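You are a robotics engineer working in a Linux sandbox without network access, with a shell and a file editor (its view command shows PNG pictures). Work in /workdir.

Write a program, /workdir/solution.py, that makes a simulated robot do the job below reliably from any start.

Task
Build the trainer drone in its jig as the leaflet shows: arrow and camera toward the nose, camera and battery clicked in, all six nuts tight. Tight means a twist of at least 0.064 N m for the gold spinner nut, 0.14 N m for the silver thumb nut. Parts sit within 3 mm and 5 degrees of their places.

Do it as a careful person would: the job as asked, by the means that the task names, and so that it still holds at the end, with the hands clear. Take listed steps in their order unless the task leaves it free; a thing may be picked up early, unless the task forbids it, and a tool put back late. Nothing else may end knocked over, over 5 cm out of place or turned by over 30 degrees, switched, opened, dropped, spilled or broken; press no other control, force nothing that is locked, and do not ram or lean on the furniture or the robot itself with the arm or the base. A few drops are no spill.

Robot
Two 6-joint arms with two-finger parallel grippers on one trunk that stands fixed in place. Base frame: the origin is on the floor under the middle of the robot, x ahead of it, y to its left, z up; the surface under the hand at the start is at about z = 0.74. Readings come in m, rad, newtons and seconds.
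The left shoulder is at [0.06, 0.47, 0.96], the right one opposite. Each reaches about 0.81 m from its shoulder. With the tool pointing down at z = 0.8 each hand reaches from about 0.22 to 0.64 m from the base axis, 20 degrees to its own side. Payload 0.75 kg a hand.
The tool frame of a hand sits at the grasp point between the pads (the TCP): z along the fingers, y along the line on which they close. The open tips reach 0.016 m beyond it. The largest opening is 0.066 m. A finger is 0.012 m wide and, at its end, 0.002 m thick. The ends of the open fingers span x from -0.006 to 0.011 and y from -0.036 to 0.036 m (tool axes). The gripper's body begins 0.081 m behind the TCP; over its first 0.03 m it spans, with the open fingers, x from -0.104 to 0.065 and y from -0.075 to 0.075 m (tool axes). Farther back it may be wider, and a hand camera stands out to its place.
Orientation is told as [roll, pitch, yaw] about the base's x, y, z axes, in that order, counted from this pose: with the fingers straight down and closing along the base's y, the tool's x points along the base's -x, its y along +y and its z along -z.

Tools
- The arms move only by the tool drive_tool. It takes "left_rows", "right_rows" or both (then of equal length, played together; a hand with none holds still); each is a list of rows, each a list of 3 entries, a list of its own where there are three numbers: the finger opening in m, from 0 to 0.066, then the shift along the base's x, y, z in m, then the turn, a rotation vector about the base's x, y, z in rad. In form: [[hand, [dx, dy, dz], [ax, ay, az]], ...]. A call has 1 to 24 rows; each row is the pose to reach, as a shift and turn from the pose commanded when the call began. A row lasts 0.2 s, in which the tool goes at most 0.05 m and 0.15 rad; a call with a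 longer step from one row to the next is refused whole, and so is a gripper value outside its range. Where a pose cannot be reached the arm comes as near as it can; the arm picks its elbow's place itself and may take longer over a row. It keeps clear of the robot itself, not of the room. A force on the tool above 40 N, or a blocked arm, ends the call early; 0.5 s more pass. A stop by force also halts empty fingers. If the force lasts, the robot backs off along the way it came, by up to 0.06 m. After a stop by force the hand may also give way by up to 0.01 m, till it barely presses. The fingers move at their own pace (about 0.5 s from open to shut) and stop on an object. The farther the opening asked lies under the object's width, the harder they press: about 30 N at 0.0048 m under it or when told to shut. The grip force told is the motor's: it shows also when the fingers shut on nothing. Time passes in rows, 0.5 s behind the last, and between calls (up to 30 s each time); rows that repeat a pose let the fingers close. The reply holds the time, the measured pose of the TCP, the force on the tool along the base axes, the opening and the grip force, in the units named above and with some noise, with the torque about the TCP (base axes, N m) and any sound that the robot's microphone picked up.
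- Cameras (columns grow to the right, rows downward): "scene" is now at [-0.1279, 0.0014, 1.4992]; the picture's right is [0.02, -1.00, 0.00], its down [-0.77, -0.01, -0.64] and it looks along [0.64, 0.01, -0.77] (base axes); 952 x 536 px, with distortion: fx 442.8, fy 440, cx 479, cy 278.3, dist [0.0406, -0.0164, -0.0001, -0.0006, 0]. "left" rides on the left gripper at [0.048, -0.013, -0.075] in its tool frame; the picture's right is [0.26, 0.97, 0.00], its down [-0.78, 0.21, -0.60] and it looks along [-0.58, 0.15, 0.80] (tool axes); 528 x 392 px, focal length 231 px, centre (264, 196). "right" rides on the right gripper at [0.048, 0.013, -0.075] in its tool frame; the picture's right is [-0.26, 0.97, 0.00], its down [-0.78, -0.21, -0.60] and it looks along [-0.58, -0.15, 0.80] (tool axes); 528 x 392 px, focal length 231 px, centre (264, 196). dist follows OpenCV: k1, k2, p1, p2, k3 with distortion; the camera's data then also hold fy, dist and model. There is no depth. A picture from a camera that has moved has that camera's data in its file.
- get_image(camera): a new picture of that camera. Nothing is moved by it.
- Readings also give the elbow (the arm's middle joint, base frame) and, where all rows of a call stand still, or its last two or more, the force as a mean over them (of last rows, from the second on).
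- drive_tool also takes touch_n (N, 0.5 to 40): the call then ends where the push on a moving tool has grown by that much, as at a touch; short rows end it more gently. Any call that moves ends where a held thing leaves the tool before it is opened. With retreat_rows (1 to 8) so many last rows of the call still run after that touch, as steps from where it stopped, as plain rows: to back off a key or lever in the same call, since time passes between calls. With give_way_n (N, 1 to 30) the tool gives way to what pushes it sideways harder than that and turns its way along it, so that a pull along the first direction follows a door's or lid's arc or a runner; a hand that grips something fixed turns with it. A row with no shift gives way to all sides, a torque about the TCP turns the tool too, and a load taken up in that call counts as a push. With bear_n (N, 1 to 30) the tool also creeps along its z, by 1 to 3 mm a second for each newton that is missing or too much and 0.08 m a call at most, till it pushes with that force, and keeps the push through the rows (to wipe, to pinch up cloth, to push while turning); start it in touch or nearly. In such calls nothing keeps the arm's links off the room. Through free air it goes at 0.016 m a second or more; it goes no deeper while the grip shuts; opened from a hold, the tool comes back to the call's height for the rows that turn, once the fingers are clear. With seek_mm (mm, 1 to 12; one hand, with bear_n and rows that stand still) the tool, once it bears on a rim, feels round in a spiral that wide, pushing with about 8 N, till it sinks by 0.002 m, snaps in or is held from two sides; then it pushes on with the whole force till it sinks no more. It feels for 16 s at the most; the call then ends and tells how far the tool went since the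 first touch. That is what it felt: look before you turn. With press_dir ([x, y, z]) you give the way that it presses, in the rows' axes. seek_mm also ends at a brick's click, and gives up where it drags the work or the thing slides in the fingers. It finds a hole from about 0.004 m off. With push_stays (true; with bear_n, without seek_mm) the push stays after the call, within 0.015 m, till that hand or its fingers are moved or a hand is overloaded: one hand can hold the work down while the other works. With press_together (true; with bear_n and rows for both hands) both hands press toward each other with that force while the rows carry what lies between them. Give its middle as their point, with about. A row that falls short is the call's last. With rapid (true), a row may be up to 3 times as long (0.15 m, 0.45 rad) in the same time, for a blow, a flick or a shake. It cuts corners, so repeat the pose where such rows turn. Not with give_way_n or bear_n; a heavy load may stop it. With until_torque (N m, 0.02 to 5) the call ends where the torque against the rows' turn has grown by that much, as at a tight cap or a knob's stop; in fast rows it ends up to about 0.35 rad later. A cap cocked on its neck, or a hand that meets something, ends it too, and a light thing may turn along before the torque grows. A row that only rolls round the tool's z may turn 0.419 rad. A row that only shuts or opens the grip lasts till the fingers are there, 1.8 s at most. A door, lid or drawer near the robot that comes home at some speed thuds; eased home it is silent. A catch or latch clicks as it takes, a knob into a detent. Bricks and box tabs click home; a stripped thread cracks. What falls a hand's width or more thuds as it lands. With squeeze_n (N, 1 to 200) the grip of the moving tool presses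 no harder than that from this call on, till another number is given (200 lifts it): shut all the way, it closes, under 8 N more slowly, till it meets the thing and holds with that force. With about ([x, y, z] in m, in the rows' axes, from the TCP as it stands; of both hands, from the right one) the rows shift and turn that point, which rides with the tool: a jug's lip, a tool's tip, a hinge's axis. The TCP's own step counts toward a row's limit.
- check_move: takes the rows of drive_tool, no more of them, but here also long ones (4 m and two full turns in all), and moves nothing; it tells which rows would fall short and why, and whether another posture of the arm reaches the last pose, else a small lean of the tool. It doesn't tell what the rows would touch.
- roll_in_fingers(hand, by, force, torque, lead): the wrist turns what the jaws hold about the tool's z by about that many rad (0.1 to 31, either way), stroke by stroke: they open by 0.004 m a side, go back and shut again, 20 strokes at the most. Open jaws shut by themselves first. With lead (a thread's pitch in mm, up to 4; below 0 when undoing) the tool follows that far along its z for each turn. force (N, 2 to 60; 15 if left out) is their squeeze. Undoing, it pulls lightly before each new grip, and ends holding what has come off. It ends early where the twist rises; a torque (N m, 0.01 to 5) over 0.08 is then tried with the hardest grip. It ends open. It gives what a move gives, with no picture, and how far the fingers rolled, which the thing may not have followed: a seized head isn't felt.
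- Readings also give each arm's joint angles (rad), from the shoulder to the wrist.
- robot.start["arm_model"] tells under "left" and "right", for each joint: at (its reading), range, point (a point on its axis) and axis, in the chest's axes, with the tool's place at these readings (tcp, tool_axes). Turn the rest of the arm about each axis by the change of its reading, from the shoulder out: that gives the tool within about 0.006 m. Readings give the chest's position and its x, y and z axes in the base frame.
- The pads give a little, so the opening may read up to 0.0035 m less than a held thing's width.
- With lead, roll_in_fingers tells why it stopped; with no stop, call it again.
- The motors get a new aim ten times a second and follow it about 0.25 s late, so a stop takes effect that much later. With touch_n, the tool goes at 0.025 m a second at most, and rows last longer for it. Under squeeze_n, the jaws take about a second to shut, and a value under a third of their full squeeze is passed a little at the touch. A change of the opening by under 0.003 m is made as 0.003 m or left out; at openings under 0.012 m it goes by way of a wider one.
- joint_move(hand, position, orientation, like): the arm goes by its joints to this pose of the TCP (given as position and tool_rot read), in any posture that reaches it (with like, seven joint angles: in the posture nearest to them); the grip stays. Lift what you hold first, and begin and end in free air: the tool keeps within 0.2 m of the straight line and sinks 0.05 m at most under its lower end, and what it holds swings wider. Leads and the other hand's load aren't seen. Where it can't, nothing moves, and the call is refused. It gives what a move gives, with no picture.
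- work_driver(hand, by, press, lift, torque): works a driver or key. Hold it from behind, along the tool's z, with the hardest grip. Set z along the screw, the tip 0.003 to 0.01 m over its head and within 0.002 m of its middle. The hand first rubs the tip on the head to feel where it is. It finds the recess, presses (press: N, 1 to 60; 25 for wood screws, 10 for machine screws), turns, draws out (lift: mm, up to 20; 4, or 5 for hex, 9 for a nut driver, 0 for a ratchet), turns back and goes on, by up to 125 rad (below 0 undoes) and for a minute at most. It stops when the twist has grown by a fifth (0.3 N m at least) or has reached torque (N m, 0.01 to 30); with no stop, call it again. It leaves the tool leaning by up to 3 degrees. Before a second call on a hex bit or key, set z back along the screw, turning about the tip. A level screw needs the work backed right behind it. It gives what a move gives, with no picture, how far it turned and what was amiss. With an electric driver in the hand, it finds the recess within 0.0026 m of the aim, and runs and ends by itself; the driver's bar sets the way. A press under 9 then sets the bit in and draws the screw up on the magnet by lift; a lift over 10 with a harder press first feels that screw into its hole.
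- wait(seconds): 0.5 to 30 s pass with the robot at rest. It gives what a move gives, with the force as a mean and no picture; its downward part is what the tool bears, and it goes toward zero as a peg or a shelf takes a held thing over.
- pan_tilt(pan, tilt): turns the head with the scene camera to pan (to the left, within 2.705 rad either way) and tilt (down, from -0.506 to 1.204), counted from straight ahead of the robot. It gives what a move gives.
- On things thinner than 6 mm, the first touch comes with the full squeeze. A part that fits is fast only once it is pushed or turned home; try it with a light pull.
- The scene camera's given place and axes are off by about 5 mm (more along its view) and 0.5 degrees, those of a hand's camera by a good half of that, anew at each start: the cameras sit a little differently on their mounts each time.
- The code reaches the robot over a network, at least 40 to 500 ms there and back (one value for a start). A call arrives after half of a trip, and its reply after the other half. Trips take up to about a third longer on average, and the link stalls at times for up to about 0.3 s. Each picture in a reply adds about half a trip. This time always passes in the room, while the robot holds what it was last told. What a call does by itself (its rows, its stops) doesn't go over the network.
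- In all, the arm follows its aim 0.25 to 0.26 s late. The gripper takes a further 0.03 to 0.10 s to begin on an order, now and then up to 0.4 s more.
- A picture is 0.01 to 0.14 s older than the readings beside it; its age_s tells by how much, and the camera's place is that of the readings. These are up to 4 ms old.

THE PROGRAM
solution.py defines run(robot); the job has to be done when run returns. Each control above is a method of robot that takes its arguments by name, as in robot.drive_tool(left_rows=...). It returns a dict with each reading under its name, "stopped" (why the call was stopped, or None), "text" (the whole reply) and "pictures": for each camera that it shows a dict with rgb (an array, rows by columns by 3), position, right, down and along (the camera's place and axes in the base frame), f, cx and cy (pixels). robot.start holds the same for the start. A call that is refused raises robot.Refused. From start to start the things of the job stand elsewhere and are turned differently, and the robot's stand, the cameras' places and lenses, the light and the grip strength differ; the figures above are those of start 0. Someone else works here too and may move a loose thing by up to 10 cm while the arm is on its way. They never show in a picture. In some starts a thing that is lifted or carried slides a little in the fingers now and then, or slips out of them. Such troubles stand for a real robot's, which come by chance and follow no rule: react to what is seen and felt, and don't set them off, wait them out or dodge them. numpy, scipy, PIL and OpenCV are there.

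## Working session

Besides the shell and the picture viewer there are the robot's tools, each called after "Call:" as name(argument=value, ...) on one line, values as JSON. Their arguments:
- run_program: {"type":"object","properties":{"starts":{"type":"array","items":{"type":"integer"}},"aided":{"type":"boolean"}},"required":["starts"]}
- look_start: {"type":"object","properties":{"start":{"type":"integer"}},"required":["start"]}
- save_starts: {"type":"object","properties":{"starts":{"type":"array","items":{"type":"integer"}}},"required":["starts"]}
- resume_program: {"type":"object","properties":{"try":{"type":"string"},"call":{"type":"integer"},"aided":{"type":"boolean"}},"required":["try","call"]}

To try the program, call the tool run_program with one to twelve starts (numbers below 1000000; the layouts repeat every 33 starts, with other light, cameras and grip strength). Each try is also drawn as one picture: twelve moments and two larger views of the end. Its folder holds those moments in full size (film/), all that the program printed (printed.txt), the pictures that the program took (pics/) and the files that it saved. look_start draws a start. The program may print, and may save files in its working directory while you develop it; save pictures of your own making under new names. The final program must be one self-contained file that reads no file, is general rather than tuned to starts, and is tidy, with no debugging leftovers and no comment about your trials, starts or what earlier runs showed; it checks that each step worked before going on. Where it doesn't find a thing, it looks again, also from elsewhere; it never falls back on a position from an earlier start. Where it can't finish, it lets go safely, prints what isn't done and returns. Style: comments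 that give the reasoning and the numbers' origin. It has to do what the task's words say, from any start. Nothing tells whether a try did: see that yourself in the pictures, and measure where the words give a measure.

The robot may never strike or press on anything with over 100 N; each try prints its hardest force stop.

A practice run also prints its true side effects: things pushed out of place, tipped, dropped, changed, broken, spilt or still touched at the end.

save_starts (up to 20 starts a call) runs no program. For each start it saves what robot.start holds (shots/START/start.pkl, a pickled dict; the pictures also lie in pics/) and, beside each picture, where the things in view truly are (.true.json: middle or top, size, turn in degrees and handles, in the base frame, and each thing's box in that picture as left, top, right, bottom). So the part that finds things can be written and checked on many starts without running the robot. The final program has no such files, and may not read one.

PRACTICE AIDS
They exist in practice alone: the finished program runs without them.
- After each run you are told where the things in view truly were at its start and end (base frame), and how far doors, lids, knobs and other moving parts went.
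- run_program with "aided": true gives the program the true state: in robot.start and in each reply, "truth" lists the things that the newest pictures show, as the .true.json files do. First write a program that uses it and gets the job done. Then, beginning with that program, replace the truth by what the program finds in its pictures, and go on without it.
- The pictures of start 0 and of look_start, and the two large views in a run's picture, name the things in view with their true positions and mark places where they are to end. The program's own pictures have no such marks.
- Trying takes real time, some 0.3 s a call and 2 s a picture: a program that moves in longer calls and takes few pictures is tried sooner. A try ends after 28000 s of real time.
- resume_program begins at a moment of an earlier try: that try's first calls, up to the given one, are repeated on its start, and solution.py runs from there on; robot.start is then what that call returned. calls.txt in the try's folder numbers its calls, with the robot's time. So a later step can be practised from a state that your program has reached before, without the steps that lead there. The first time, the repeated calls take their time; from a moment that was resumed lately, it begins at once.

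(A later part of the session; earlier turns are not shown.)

View /workdir/tmp/m.png

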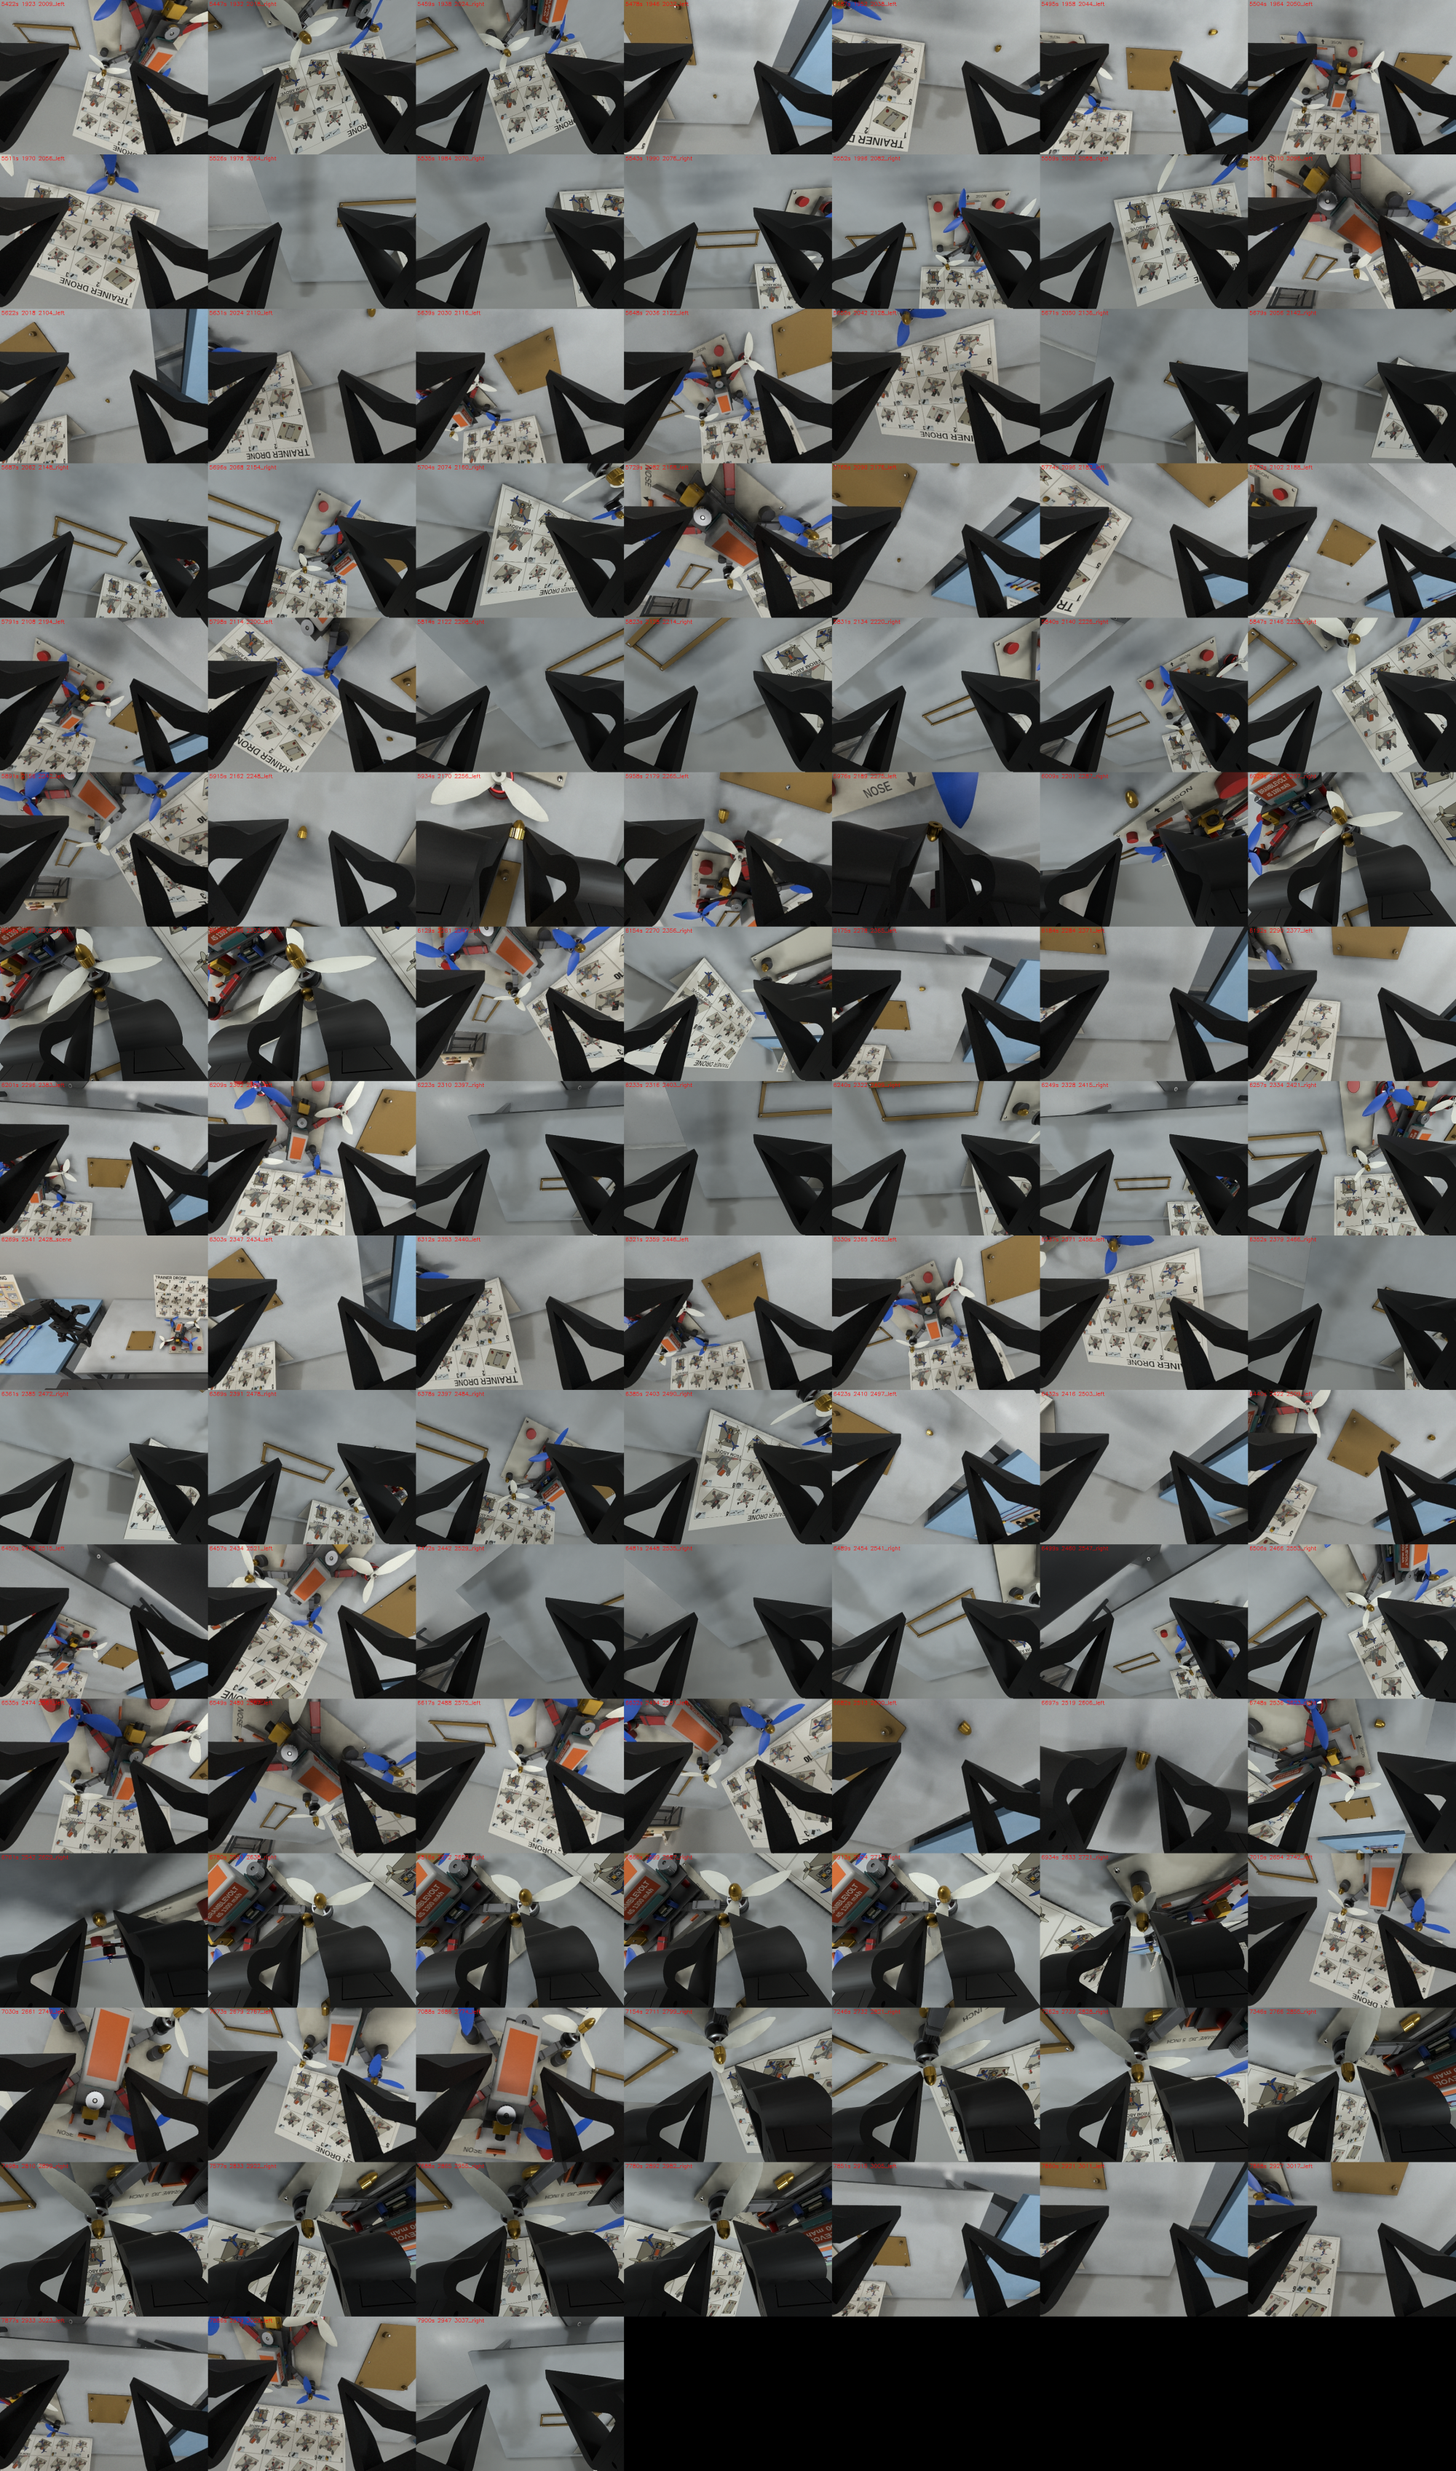

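```bash
cd /workdir; cat dev/fitter.py
```

```text
from work import *
#--


class Search:
    """Where a hole may yet be, given that the pictures place it to a millimetre and that it was not under past tries."""

    def __init__(self):
        steps = np.arange(-16, 17) * 0.25 * MM
        self.places = np.stack(np.meshgrid(steps, steps), -1)
        self.odds = (1 + (norm(self.places) / (1.5 * MM)) ** 2) ** -2.5
        self.strays = []

    def aim(self):
        # The hand lands within about 0.7 mm of its aim, once the way that it has strayed so far is allowed for.
        best = np.r_[self.places.reshape(-1, 2)[cv2.GaussianBlur(self.odds, (0, 0), 3).argmax()], 0]
        return best - np.sum(self.strays, 0) / (len(self.strays) + 2)

    def rule_out(self, start, end):
        """A blocked tip slides from about where it started to where it ends, and the hole was not on that way."""
        for place, share in ((start, 0.55), ((start + end) / 2, 0.45), (end, 0.55)):
            self.odds = self.odds * (1 - share * np.exp(-(norm(self.places - place[:2]) / MM) ** 4))


class Fitter(Worker):
    """Fits a part that is in the hand into the drone."""

    def host(self, kind, seat):
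        if kind.host:
            return next(part for part in self.things if part.kind is kind.host)
        return min((part for part in self.built if part.kind in ARMS), key=lambda part: norm(part.middle - seat[:3, 3]))

    def propeller_on(self, arm):
        return next((part for part in self.built if part.kind in PROPS and self.host(part.kind, part.T) is arm), None)

    def seat_on_host(self, kind, seat):
        """A seat of the leaflet, moved along with the part that locates it."""
        host = self.host(kind, seat)
        drawn = [T for other, place in seats_in(self.jig) if other is host.kind for T in alike(other, place)] or [self.jig]
        return host.T @ inv(min(drawn, key=lambda T: abs(T - host.T).sum())) @ seat

    def sway_of(self, part):
        """The way in which a part on a motor moves when the arm swivels on its pins, which have a few degrees of play."""
        return unit(np.cross(UP, (part.T - self.jig)[:3, 3])) * (part.kind.host is None)

    def unseat(self, part):
        self.built.remove(part)
        self.last_carried = Part(part.kind, part.T)
        self.loose.append(self.last_carried)

    def joined(self, parts):
        """Several parts as one shape in the jig's frame."""
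        return Shape([solid for part in parts for solid in moved(part.kind.shape.solids, inv(self.jig) @ part.T)])

    def frame(self, but=None):
        """The jig and what is built in it, without the propellers, which spin, and their nuts."""
        return self.joined(part for part in self.fixtures[:1] + self.built if part is not but and part.kind.host or part.kind is JIG)

    def locate_frame(self, shots, site, error):
        """How the frame appears shifted round a site from the hand's present posture."""
        T = fit(shots, self.frame(), error @ self.jig, [], [1.5 * MM, 1.5 * MM, MM] + [0.003] * 3, (5, 3, 2), 400,
                prior=self.jig, pivot=apply(inv(self.jig), site))[0]
        log('frame', show(pose((T @ inv(self.jig))[:3, :3], apply(T @ inv(self.jig), site) - site)))  #D
        return T @ inv(self.jig)

    def locate(self, shot, host, site, error):
        """The same for one part of the frame, which has some play in it, or for a propeller, which may have spun."""
        error = self.locate_frame([shot], site, error)
        others = [(part.kind.shape, error @ part.T) for part in self.fixtures[:1] + self.built if part is not host]
        if host.kind in PROPS:
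            H, match, _ = max((fit([shot], host.kind.shape, error @ host.T @ pose(rot_z(yaw)), others,
                                   [2.5 * MM, 2.5 * MM, 0.2 * MM, 0.002, 0.002, 0.1], (8, 5, 3, 2), 200)
                               for yaw in np.radians(np.arange(-60, 60, 10))), key=lambda found: found[1])
            log('hub', show(inv(error @ host.T) @ H), match)  #D
            note('sight', shot, [(shot.hand.load.kind.shape, shot.tool @ shot.hand.load.T), (host.kind.shape, H)], others + [(shot.fingers, shot.tool)])  #D
            return shifted(error, (H - error @ host.T)[:3, 3] * (match > 0.4))
        sd = [0.4 * MM, 0.4 * MM, 0.1 * MM, 0.001, 0.001, 0.008 if host.kind in ARMS else 0.004]
        H = fit([shot], host.kind.shape, error @ host.T, others, sd, (3, 2), pivot=host.kind.mates.mean(0))[0]
        log('host', show(inv(error @ host.T) @ H))  #D
        load = shot.hand.load  #D
        note('sight', shot, ([(load.kind.shape, shot.tool @ load.T)] if load else []) + [(host.kind.shape, H)], others + [(shot.fingers, shot.tool)])  #D
        return H @ inv(host.T)

    def sight(self, hand, host, error):
        """Looks at the load and at the part that takes it."""
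        shot, load = hand.look(), hand.load
        self.weigh_up(hand, shot)
        # What lies behind the load changes its match by less than a third.
        if load.match < max(0.3, 0.6 * hand.best_match):
            raise Trouble(f'the {load.kind.name} has turned in the fingers')
        shot.covered = shot.covered | cv2.dilate(shot.mask([(load.kind.shape, shot.tool @ load.T)]), np.ones((5, 5), np.uint8))
        return self.locate(shot, host, apply(shot.tool @ load.T, load.kind.marks.mean(0)), error)

    def engage(self, hand, seat):
        """Pecks with the load until it goes onto its pins or between its walls. Returns the seat as the hand sees it.

        Each peck is aimed some 9 mm past the first touch, so that the soft arm presses with a few newtons if blocked.
        """
        load, search, error, level = hand.load, Search(), np.eye(4), -np.inf
        kind, host, axis = load.kind, self.host(load.kind, seat), load.T[:3, 2]
        if kind is SPINNER:
            # The motor is hidden by then, but the blades point to its shaft.
            host = self.propeller_on(host)

        def tool(height, aside=0):
            return shifted(error @ seat, height * UP + aside) @ inv(load.T)

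        def offset():
            return apply(hand.T @ load.T, kind.mates) - apply(error @ seat, kind.mates)

        def peck(aside, depth, quick=False):
            """Goes over a spot and down on it. Returns where the way down began, which is measured unless it is quick."""
            above, near, below = (tool(height, aside) for height in (
                kind.entry + 0.007, kind.entry + 0.004, max(kind.entry - depth, -0.003)))
            if quick:
                start = aside
                hand.follow(np.vstack([hand.line(near, 0.04), hand.line(below, 0.03, near)]), free=False)
            else:
                # The joints' slack is first taken up downward, in a move of its own.
                hand.follow(np.vstack([hand.line(above, 0.04), hand.line(near, 0.03, above)]), free=False)
                start = offset().mean(0)
                search.strays.append((start - aside) * (1, 1, 0))
                hand.go(below, 0.03, free=False)
            log('peck', aside[:2] * 1e3, (start * 1e3).round(1), offset().ravel().round(4) * 1e3, (apply(hand.T, PAD)[2] - level) * 1e3)  #D
            return start

        def low(by=0.0):
            return offset()[:, 2].max() < kind.inside if kind.fold else apply(hand.T, PAD)[2] < level - by

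        self.travel(hand, tool(kind.entry + 0.015))
        error = self.sight(hand, host, error)
        self.easiest(hand, [(seat, 0)])
        hand.go(tool(kind.entry + 0.004), 0.05)
        error = self.sight(hand, host, error)
        # A nut sinks by only a few millimetres, and once it is on, lifting it lifts the drone. So the height of the
        # stud's end is first felt with the nut's rim, sideways of the direction in which the soft arm slides.
        for aside in () if kind.fold else (4.2, -3.6):
            peck(aside * MM * unit(np.cross(UP, seat[:3, 3] - SHOULDER[hand.side])), 0.005)
            level = max(level, apply(hand.T, PAD)[2] - 0.6 * kind.entry)
            error = self.sight(hand, host, error)
            log('probed', offset().ravel().round(4) * 1e3)  #D
            if offset()[0, 2] > kind.inside:
                break
            if norm(offset()[0, :2]) < 1.7 * MM:
                return error @ seat
        for attempt in range(32):
            # All but the nuts have enough play to go in within a few quick pecks, as a rule.
            start = peck(search.aim(), 0.009, quick=kind.fold and attempt < 6)
            level = max(level, apply(hand.T, PAD)[2] - 0.6 * kind.entry)
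            if kind in CLICKING and (low() or hand.clicked or attempt == 3):
                # What is held right over its socket can bear the 8 N with which the robot feels round for it.
                if not (low() or hand.clicked):
                    hand.bear(8, seek_mm=4)
                    log('felt', offset().ravel().round(4) * 1e3)  #D
                return error @ seat
            if low() or attempt % 4 == 3:
                error = self.sight(hand, host, error)
                log('seen', attempt, offset().ravel().round(4) * 1e3)  #D
                # A nut also gets that low by sliding off the side of its stud, and is then 7 mm or more aside.
                # One that is only just so low may yet be perched on the stud's edge, 3 mm aside.
                if low() and (kind.fold or norm(offset()[0, :2]) < (4 if low(MM) else 2.5) * MM):
                    return error @ seat
                if kind.fold and norm(load.T[:3, 2] - axis) > 0.17:
                    raise Trouble(f'the {kind.name} has tipped in the fingers')
                self.easiest(hand, [(seat, 0)])
            search.rule_out(start, offset().mean(0))
        raise Trouble(f'the {kind.name} does not go in')

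    def click_in(self, hand, seat):
        """Presses the load ever harder until it clicks. After that it is fast, and lifting it would lift the drone."""
        for _ in range(3):
            try:
                self.engage(hand, seat)
            except Trouble:
                if not hand.clicked:
                    raise
            for newtons in (12, 16, 20, 24, 26):
                if not hand.clicked:
                    hand.bear(newtons)
            hand.bear(1)
            if hand.clicked:
                return
            self.lift(hand)
        raise Trouble(f'the {hand.load.kind.name} does not click in')

    def insert(self, hand, seat):
        """Takes the load home and lets it go."""
        load, hand.clicked = hand.load, False
        kind = load.kind
        seat = self.easiest(hand, [(T, 0.2 * gap(T, seat)[1]) for T in alike(kind, seat)])
        if kind in CLICKING:
            self.click_in(hand, seat)
        else:
            seen = self.engage(hand, seat)
            mark(self, 'engaged')  #D
            if kind in PROPS:
                hand.go(shifted(hand.T, (seen - hand.T @ load.T)[2, 3] * UP), 0.04, free=False)
            elif kind.entry > 0.006 and kind.fold:
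                hand.go(shifted(seen, -0.003 * UP) @ inv(load.T), 0.04, free=False)
            log('down', show(inv(seen) @ hand.T @ load.T))  #D
        self.let_go(hand)
        return Part(kind, seat)

    def pictures_of(self, hand, point, distance, shape, others=()):
        """Two pictures of a point of the drone, their cameras placed so that they agree on a shape in the jig's frame."""
        shots = self.overlook(hand, point, distance)
        for shot in shots:
            T = fit([shot], shape, self.jig, list(others), [2 * MM] * 3 + [0.005] * 3, (5, 3, 2), 400, pivot=apply(inv(self.jig), point))[0]
            shot.T = self.jig @ inv(T) @ shot.T
        return shots

    def measure(self, hand, part):
        """Looks at a built part from two sides. Returns its best fit in its seat, its best fit at all, and the pictures."""
        kind, seat, frame = part.kind, part.T, self.frame(part)
        shots, others = self.pictures_of(hand, part.middle, max(0.15, 2.2 * kind.shape.radius), frame), [(frame, self.jig)]
        starts, play = [seat], 0.7 * MM
        if kind in PROPS:
            spun = (fit(shots, kind.shape, seat @ pose(rot_z(yaw)), others, [2 * MM, 2 * MM, MM, 0.01, 0.01, 0.2], (8, 4), 100)
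                    for yaw in np.radians(np.arange(0, 120, 8)))
            seat = pose(rot_z(yaw_of(max(spun, key=lambda found: found[1])[0])), seat[:3, 3])
        if kind in ARMS:
            starts = [turned(seat, rot_z(yaw), apply(seat, kind.mates.mean(0))) for yaw in (0, 0.03, -0.03)]
        elif kind in PROPS:
            starts, play = [shifted(seat, aside * MM * self.sway_of(part)) for aside in (0, 3.5, -3.5)], 1.5 * MM
        seated = max((fit(shots, kind.shape, T, others, [play, play, 0.1 * MM, 0.001, 0.001, 0.03], (4, 3, 2), pivot=kind.mates.mean(0))
                      for T in starts), key=lambda found: found[1])
        free = max((fit(shots, kind.shape, shifted(seated[0], lift * UP), others, [3 * MM] * 3 + [0.06] * 3, (8, 5, 3, 2))
                    for lift in np.linspace(0, kind.entry, 3)), key=lambda found: found[1])
        log('PLACED', kind.name, show(inv(seat) @ seated[0]), seated[1], 'free', show(inv(seat) @ free[0]), free[1])  #D
        for shot in shots: note('check ' + kind.name, shot, [(kind.shape, seated[0]), (kind.shape, free[0])], others)  #D
        return Part(kind, *seated[:2]), Part(kind, *free[:2]), shots

    def check(self, hand, part):
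        """Makes sure that a part sits in its place; if not, it counts as loose again."""
        kind = part.kind
        seated, free, shots = self.measure(hand, part)
        if max(seated.match, free.match) < 0.3:
            self.lose(part)
        off = norm(apply(free.T, kind.mates) - apply(seated.T, kind.mates)).max()
        askew = free.match > seated.match + 0.03 and off > 2.5 * MM
        if askew or kind is BOARD and gap(arrow_way(seated, shots), seated.T)[1] > 1:
            part.T = free.T
            self.unseat(part)
            raise Trouble(f'the {kind.name} does not sit right')
        part.T = seated.T
        if not kind.host:
            self.swivel(self.host(kind, part.T), part.T[:3, 3])

    def find_nut(self, shots, nut, guess, others, rise):
        """The pose of a nut on its stud, which may be higher or lower than a guess by rise.

        A motor sways by up to 8 mm, and the gold nut on it shows better by its colour than by its edges.
        """
        gold, sway = nut.kind is SPINNER, self.sway_of(nut)
        sd = np.r_[0.8 * MM + 1.5 * MM * abs(sway[:2]), rise, 0.003, 0.003, 0.001]
        starts = [0 * UP, rise * UP, -rise * UP] + [aside * MM * sway for aside in (3, -3, 6.5, -6.5) if gold]
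        found = max((Part(nut.kind, *fit(shots, nut.kind.shape, shifted(guess, start), others, sd, (5, 3, 2))[:2]) for start in starts),
                    key=lambda seen: seen.match + gold * seen.painted(shots))
        for shot in shots: note('nut', shot, [found.body], others)  #D
        log('   match', found.match, found.painted(shots))  #D
        # A bare stud passes for a thumb nut with a match of up to 0.3, and a nut on it has 0.45 or more.
        if found.painted(shots) < 0.2 if gold else found.match < 0.34:
            self.lose(nut)
        return found.T

    def view_nut(self, nut):
        """Measures a nut on its stud from above."""
        frame = self.frame(nut)
        shots = self.pictures_of(self.nearest(nut.middle), nut.middle, 0.15, frame)
        nut.T = self.find_nut(shots, nut, nut.T, [(frame, self.jig)], 1.5 * MM)

    def swivel(self, arm, point):
        """Notes that a motor arm has turned on its pins so that its shaft stands under a point."""
        pins = apply(arm.T, arm.kind.mates.mean(0))
        arm.T = turned(arm.T, rot_z(math.atan2(*(point - pins)[1::-1]) - yaw_of(arm.T)), pins)
        propeller = self.propeller_on(arm)
        if propeller:
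            propeller.T = pose(propeller.T[:3, :3], apply(arm.T, np.array([MOTOR_X, 0, MOTOR]) * MM))
```

```bash
cd /workdir; cat dev/frame.py
```

```text
from screw import *
#--


class Keeper(Fitter):
    """Sees that the frame stays in the jig. It lies there loose, between tabs 6 mm high, and weighs only a few newtons."""

    @property
    def top(self):
        """The highest part by which the whole frame can be moved."""
        return next(part for kind in (BATTERY, TRAY, CLAMP_PLATE, BOTTOM) for part in self.built if part.kind is kind)

    def frame_moved(self):
        """Compares the frame with the jig in two pictures. Returns how it has moved out of its pocket, or None."""
        top, frame = self.top, self.joined(part for part in self.built if part.kind.host and part.kind not in NUTS)
        middle, jig = apply(self.jig, 0.05 * UP), [(JIG.shape, self.jig)]
        shots = self.pictures_of(self.nearest(middle), middle, 0.22, JIG.shape, [(frame, self.jig)])

        def fits(starts, sd, reaches, most=300):
            return sorted((fit(shots, frame, T, jig, sd, reaches, most, pivot=DECK * MM * UP)[:2] for T in starts),
                          key=lambda found: -found[1])

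        seated = fits([self.jig], [0.7 * MM, 0.7 * MM, 0.3 * MM, 0.003, 0.003, 0.008], (4, 3, 2))[0]
        starts = [self.jig @ pose(rot_z(0.12 * k), (0.01 * i, 0.01 * j, 0.003)) for i, j, k in itertools.product((-1, 0, 1), repeat=3)]
        # If it is farther off than that, its top part shows where.
        starts += [T @ inv(top.T) @ self.jig for shot in shots for _, guess in Finder(shot).guesses(
            top.kind, UPRIGHT[0], middle[:2], 0.1, 4, top.T[2, 3] - TABLE + 0.004) for T in alike(top.kind, guess)]
        sd = [0.008, 0.008, 0.003, 0.04, 0.04, 0.1]
        T, match = fits([T for T, _ in fits(starts, sd, (10, 5), 80)[:4]], sd, (5, 3, 2))[0]
        corners = np.array([(x, y, DECK) for x in (-88, 64) for y in (-28, 28)]) * MM
        off = norm(apply(T, corners) - apply(seated[0], corners)).max()
        log('AUDIT', show(inv(self.jig) @ seated[0]), seated[1], 'free', show(pose(None, -DECK * MM * UP) @ inv(self.jig) @ T @ pose(None, DECK * MM * UP)), match, 'off', off * 1e3, truth('bottom', self.jig, 0.2))  #D
        for shot in shots: note('audit', shot, [(frame, T)], jig)  #D
        if len(self.built) == 1 and max(match, seated[1]) < 0.35:
            self.lose(top)
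        return T @ inv(self.jig) if off > 2.5 * MM and match > max(seated[1] + 0.04, 0.25) else None

    def hold_frame(self, move):
        """Takes hold of the frame's top part where it has moved to. Returns the hand, and the tool's pose in that part's seat."""
        top, seats = self.top, [part.T for part in self.built]
        kind, seat = top.kind, top.T
        try:
            for part in self.built:
                part.T = move @ part.T
            places, penalty = [(self.room(top), top.T)], self.penalty.get(kind, 0.0)
            (_, grip), hand = min(((cheapest(kind, ease(hand, kind, top.T) + ease(hand, kind, seat) + penalty, places), hand)
                                   for hand in self.hands), key=lambda option: option[0][0])
            if grip is None:
                raise Trouble('no hand gets at the frame')
            shots = self.overlook(hand, top.middle, 0.16)
            top.T, top.match, _ = fit(shots, kind.shape, top.T, self.around(top), [3 * MM] * 3 + [0.03] * 3, (7, 4, 2))
            return hand, seat @ inv(self.grasp(hand, top, grip))
        finally:
            for part, T in zip(self.built, seats):
                part.T = T

    def put_back(self, move):
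        """Raises the frame to the height of the tabs, brings it over its pocket, and rubs it round till it sinks in."""
        hand, home = self.hold_frame(move)
        over = shifted(home, 7 * MM * UP)
        hand.go(shifted(hand.T, max(0, (over - hand.T)[2, 3]) * UP), 0.02, free=False)
        hand.go(over, 0.02, free=False)
        hand.settle(over)
        radii = 0, 0, 1, 2, 3, 3, 3, 3, 3, 2, 1, 0
        rubs = [shifted(home, (radius * rot_z(1.3 * k)[0] - 2.5 * UP) * MM) for k, radius in enumerate(radii)]
        hand.follow(hand.joints_for(np.repeat(rubs, 2, 0)), free=False)
        log('put back', show(pose(None, (hand.T - home)[:3, 3])))  #D
        self.let_go(hand)
        self.lift(hand)

    def seat_frame(self):
        for _ in range(4):
            move = self.frame_moved()
            if move is None:
                return
            self.put_back(move)
        raise Trouble('the frame does not go back into the jig')

    def press_frame(self):
        """Presses the frame off a tab's bevel with the shut fingers. Returns by how much its top then stands too high."""
        top = self.top
        point = apply(top.T, (0, 0, top.kind.shape.high[2] if top.kind is BATTERY else PLATE * MM))
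        hand = self.nearest(point)
        hand.opening = 0.0
        turns = [tool_turn(bearing(hand, point), lean) for lean in np.arange(0, 1, 0.1)]
        tools = np.array([pose(R, point + 8 * MM * UP - R @ PAD) for R in turns])
        tool = tools[np.argmin(strain(hand, tools) + tools[:, 2, 2])]
        self.travel(hand, shifted(tool, 0.02 * UP))
        hand.go(tool, 0.04, free=False)
        hand.bear(12)
        high = hand_at([hand.T], 0.0)[0, :, 2].min() - point[2]
        log('frame raised', high * 1e3)  #D
        hand.bear(1)
        self.lift(hand)
        return high
```

```bash
cd /workdir; ls runs/055_start175 | head; python tmp/cv.py 055_start175 4950 5465 1 5 130,10,430,250; awk '$2>=4960 && $2<=5470' runs/055_start175/calls.txt | cut -c1-110 | awk '{print $1,$2,$4}' | tr '\n' ';' | cut -c1-3500
```

```text
calls.txt
film
film.png
pics
printed.txt
solution.py
795 795
30
1788 4962.7 drive_tool;1789 4966.2 drive_tool;1790 4970.5 drive_tool;1791 4974.0 drive_tool;1792 4978.3 drive_tool;1793 4981.9 drive_tool;1794 4986.2 drive_tool;1795 4987.5 drive_tool;1796 4987.7 get_image;1797 4991.3 drive_tool;1798 4991.4 get_image;1799 4994.6 drive_tool;1800 4997.2 drive_tool;1801 4997.4 get_image;1802 5001.2 drive_tool;1803 5001.4 get_image;1804 5003.7 drive_tool;1805 5005.4 drive_tool;1806 5011.1 drive_tool;1807 5012.5 drive_tool;1808 5018.1 drive_tool;1809 5019.3 drive_tool;1810 5019.4 get_image;1811 5023.4 drive_tool;1812 5023.6 get_image;1813 5031.6 drive_tool;1814 5032.7 drive_tool;1815 5038.2 drive_tool;1816 5040.3 drive_tool;1817 5040.5 get_image;1818 5043.2 drive_tool;1819 5043.3 get_image;1820 5048.3 drive_tool;1821 5048.5 get_image;1822 5055.2 drive_tool;1823 5060.3 drive_tool;1824 5066.2 drive_tool;1825 5071.1 drive_tool;1826 5077.4 drive_tool;1827 5082.3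 drive_tool;1828 5088.0 drive_tool;1829 5093.1 drive_tool;1830 5098.8 drive_tool;1831 5103.9 drive_tool;1832 5109.7 drive_tool;1833 5114.8 drive_tool;1834 5120.9 drive_tool;1835 5125.9 drive_tool;1836 5131.5 drive_tool;1837 5132.6 drive_tool;1838 5132.8 get_image;1839 5137.7 drive_tool;1840 5137.9 get_image;1841 5140.0 drive_tool;1842 5141.7 drive_tool;1843 5143.2 drive_tool;1844 5144.7 drive_tool;1845 5150.2 drive_tool;1846 5155.3 drive_tool;1847 5160.8 drive_tool;1848 5165.9 drive_tool;1849 5171.4 drive_tool;1850 5176.5 drive_tool;1851 5182.1 drive_tool;1852 5187.2 drive_tool;1853 5192.6 drive_tool;1854 5197.6 drive_tool;1855 5203.1 drive_tool;1856 5208.1 drive_tool;1857 5213.6 drive_tool;1858 5218.7 drive_tool;1859 5224.6 drive_tool;1860 5225.9 drive_tool;1861 5226.0 get_image;1862 5231.0 drive_tool;1863 5231.2 get_image;1864 5237.1 drive_tool;1865 5242.1 drive_tool;1866 5247.6 drive_tool;1867 5252.7 drive_tool;1868 5258.2 drive_tool;1869 5263.1 drive_tool;1870 5269.1 drive_tool;1871 5274.1 drive_tool;1872 5279.5 drive_tool;1873 5284.6 drive_tool;1874 5289.9 drive_tool;1875 5295.0 drive_tool;1876 5300.5 drive_tool;1877 5305.5 drive_tool;1878 5310.8 drive_tool;1879 5312.1 drive_tool;1880 5312.3 get_image;1881 5317.2 drive_tool;1882 5317.4 get_image;1883 5319.6 drive_tool;1884 5321.4 drive_tool;1885 5324.2 drive_tool;1886 5329.9 drive_tool;1887 5331.9 drive_tool;1888 5337.5 drive_tool;1889 5338.6 drive_tool;1890 5338.8 get_image;1891 5342.9 drive_tool;1892 5343.1 get_image;1893 5348.1 drive_tool;1894 5350.4 drive_tool;1895 5353.5 drive_tool;1896 5356.6 drive_tool;1897 5359.3 drive_tool;1898 5365.1 drive_tool;1899 5366.6 drive_tool;1900 5372.2 drive_tool;1901 5373.7 drive_tool;1902 5373.9 get_image;1903 5377.7 drive_tool;1904 5377.9 get_image;1905 5384.5 drive_tool;1906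 5386.6 drive_tool;1907 5386.8 get_image;1908 5389.6 drive_tool;1909 5389.8 get_image;1910 5391.5 drive_tool;1911 5393.1 drive_tool;1912 5394.9 drive_tool;1913 5397.6 drive_tool;1914 5397.8 get_image;1915 5402.2 drive_tool;1916 5404.0 drive_tool;1917 5405.9 drive_tool;1918 5408.6 drive_tool;1919 5414.2 drive_tool;1920 5415.5 drive_tool;1921 5421.1 drive_tool;1922 5422.1 drive_tool;1923 5422.3 get_image;1924 5426.3 drive_tool;1925 5426.5 get_image;1926 5434.2 drive_tool;1927 5435.7 drive_tool;1928 5441.2 drive_tool;1929 5442.7 drive_tool;1930 5442.9 get_image;1931 5446.7 drive_tool;1932 5446.9 get_image;1933 5451.6 drive_tool;1934 5451.7 get_image;1935 5455.2 drive_tool;1936 5455.4 get_image;1937 5458.6 drive_tool;1938 5458.8 get_image;1939 5468.6 drive_tool;1940 5469.7 drive_tool;
```

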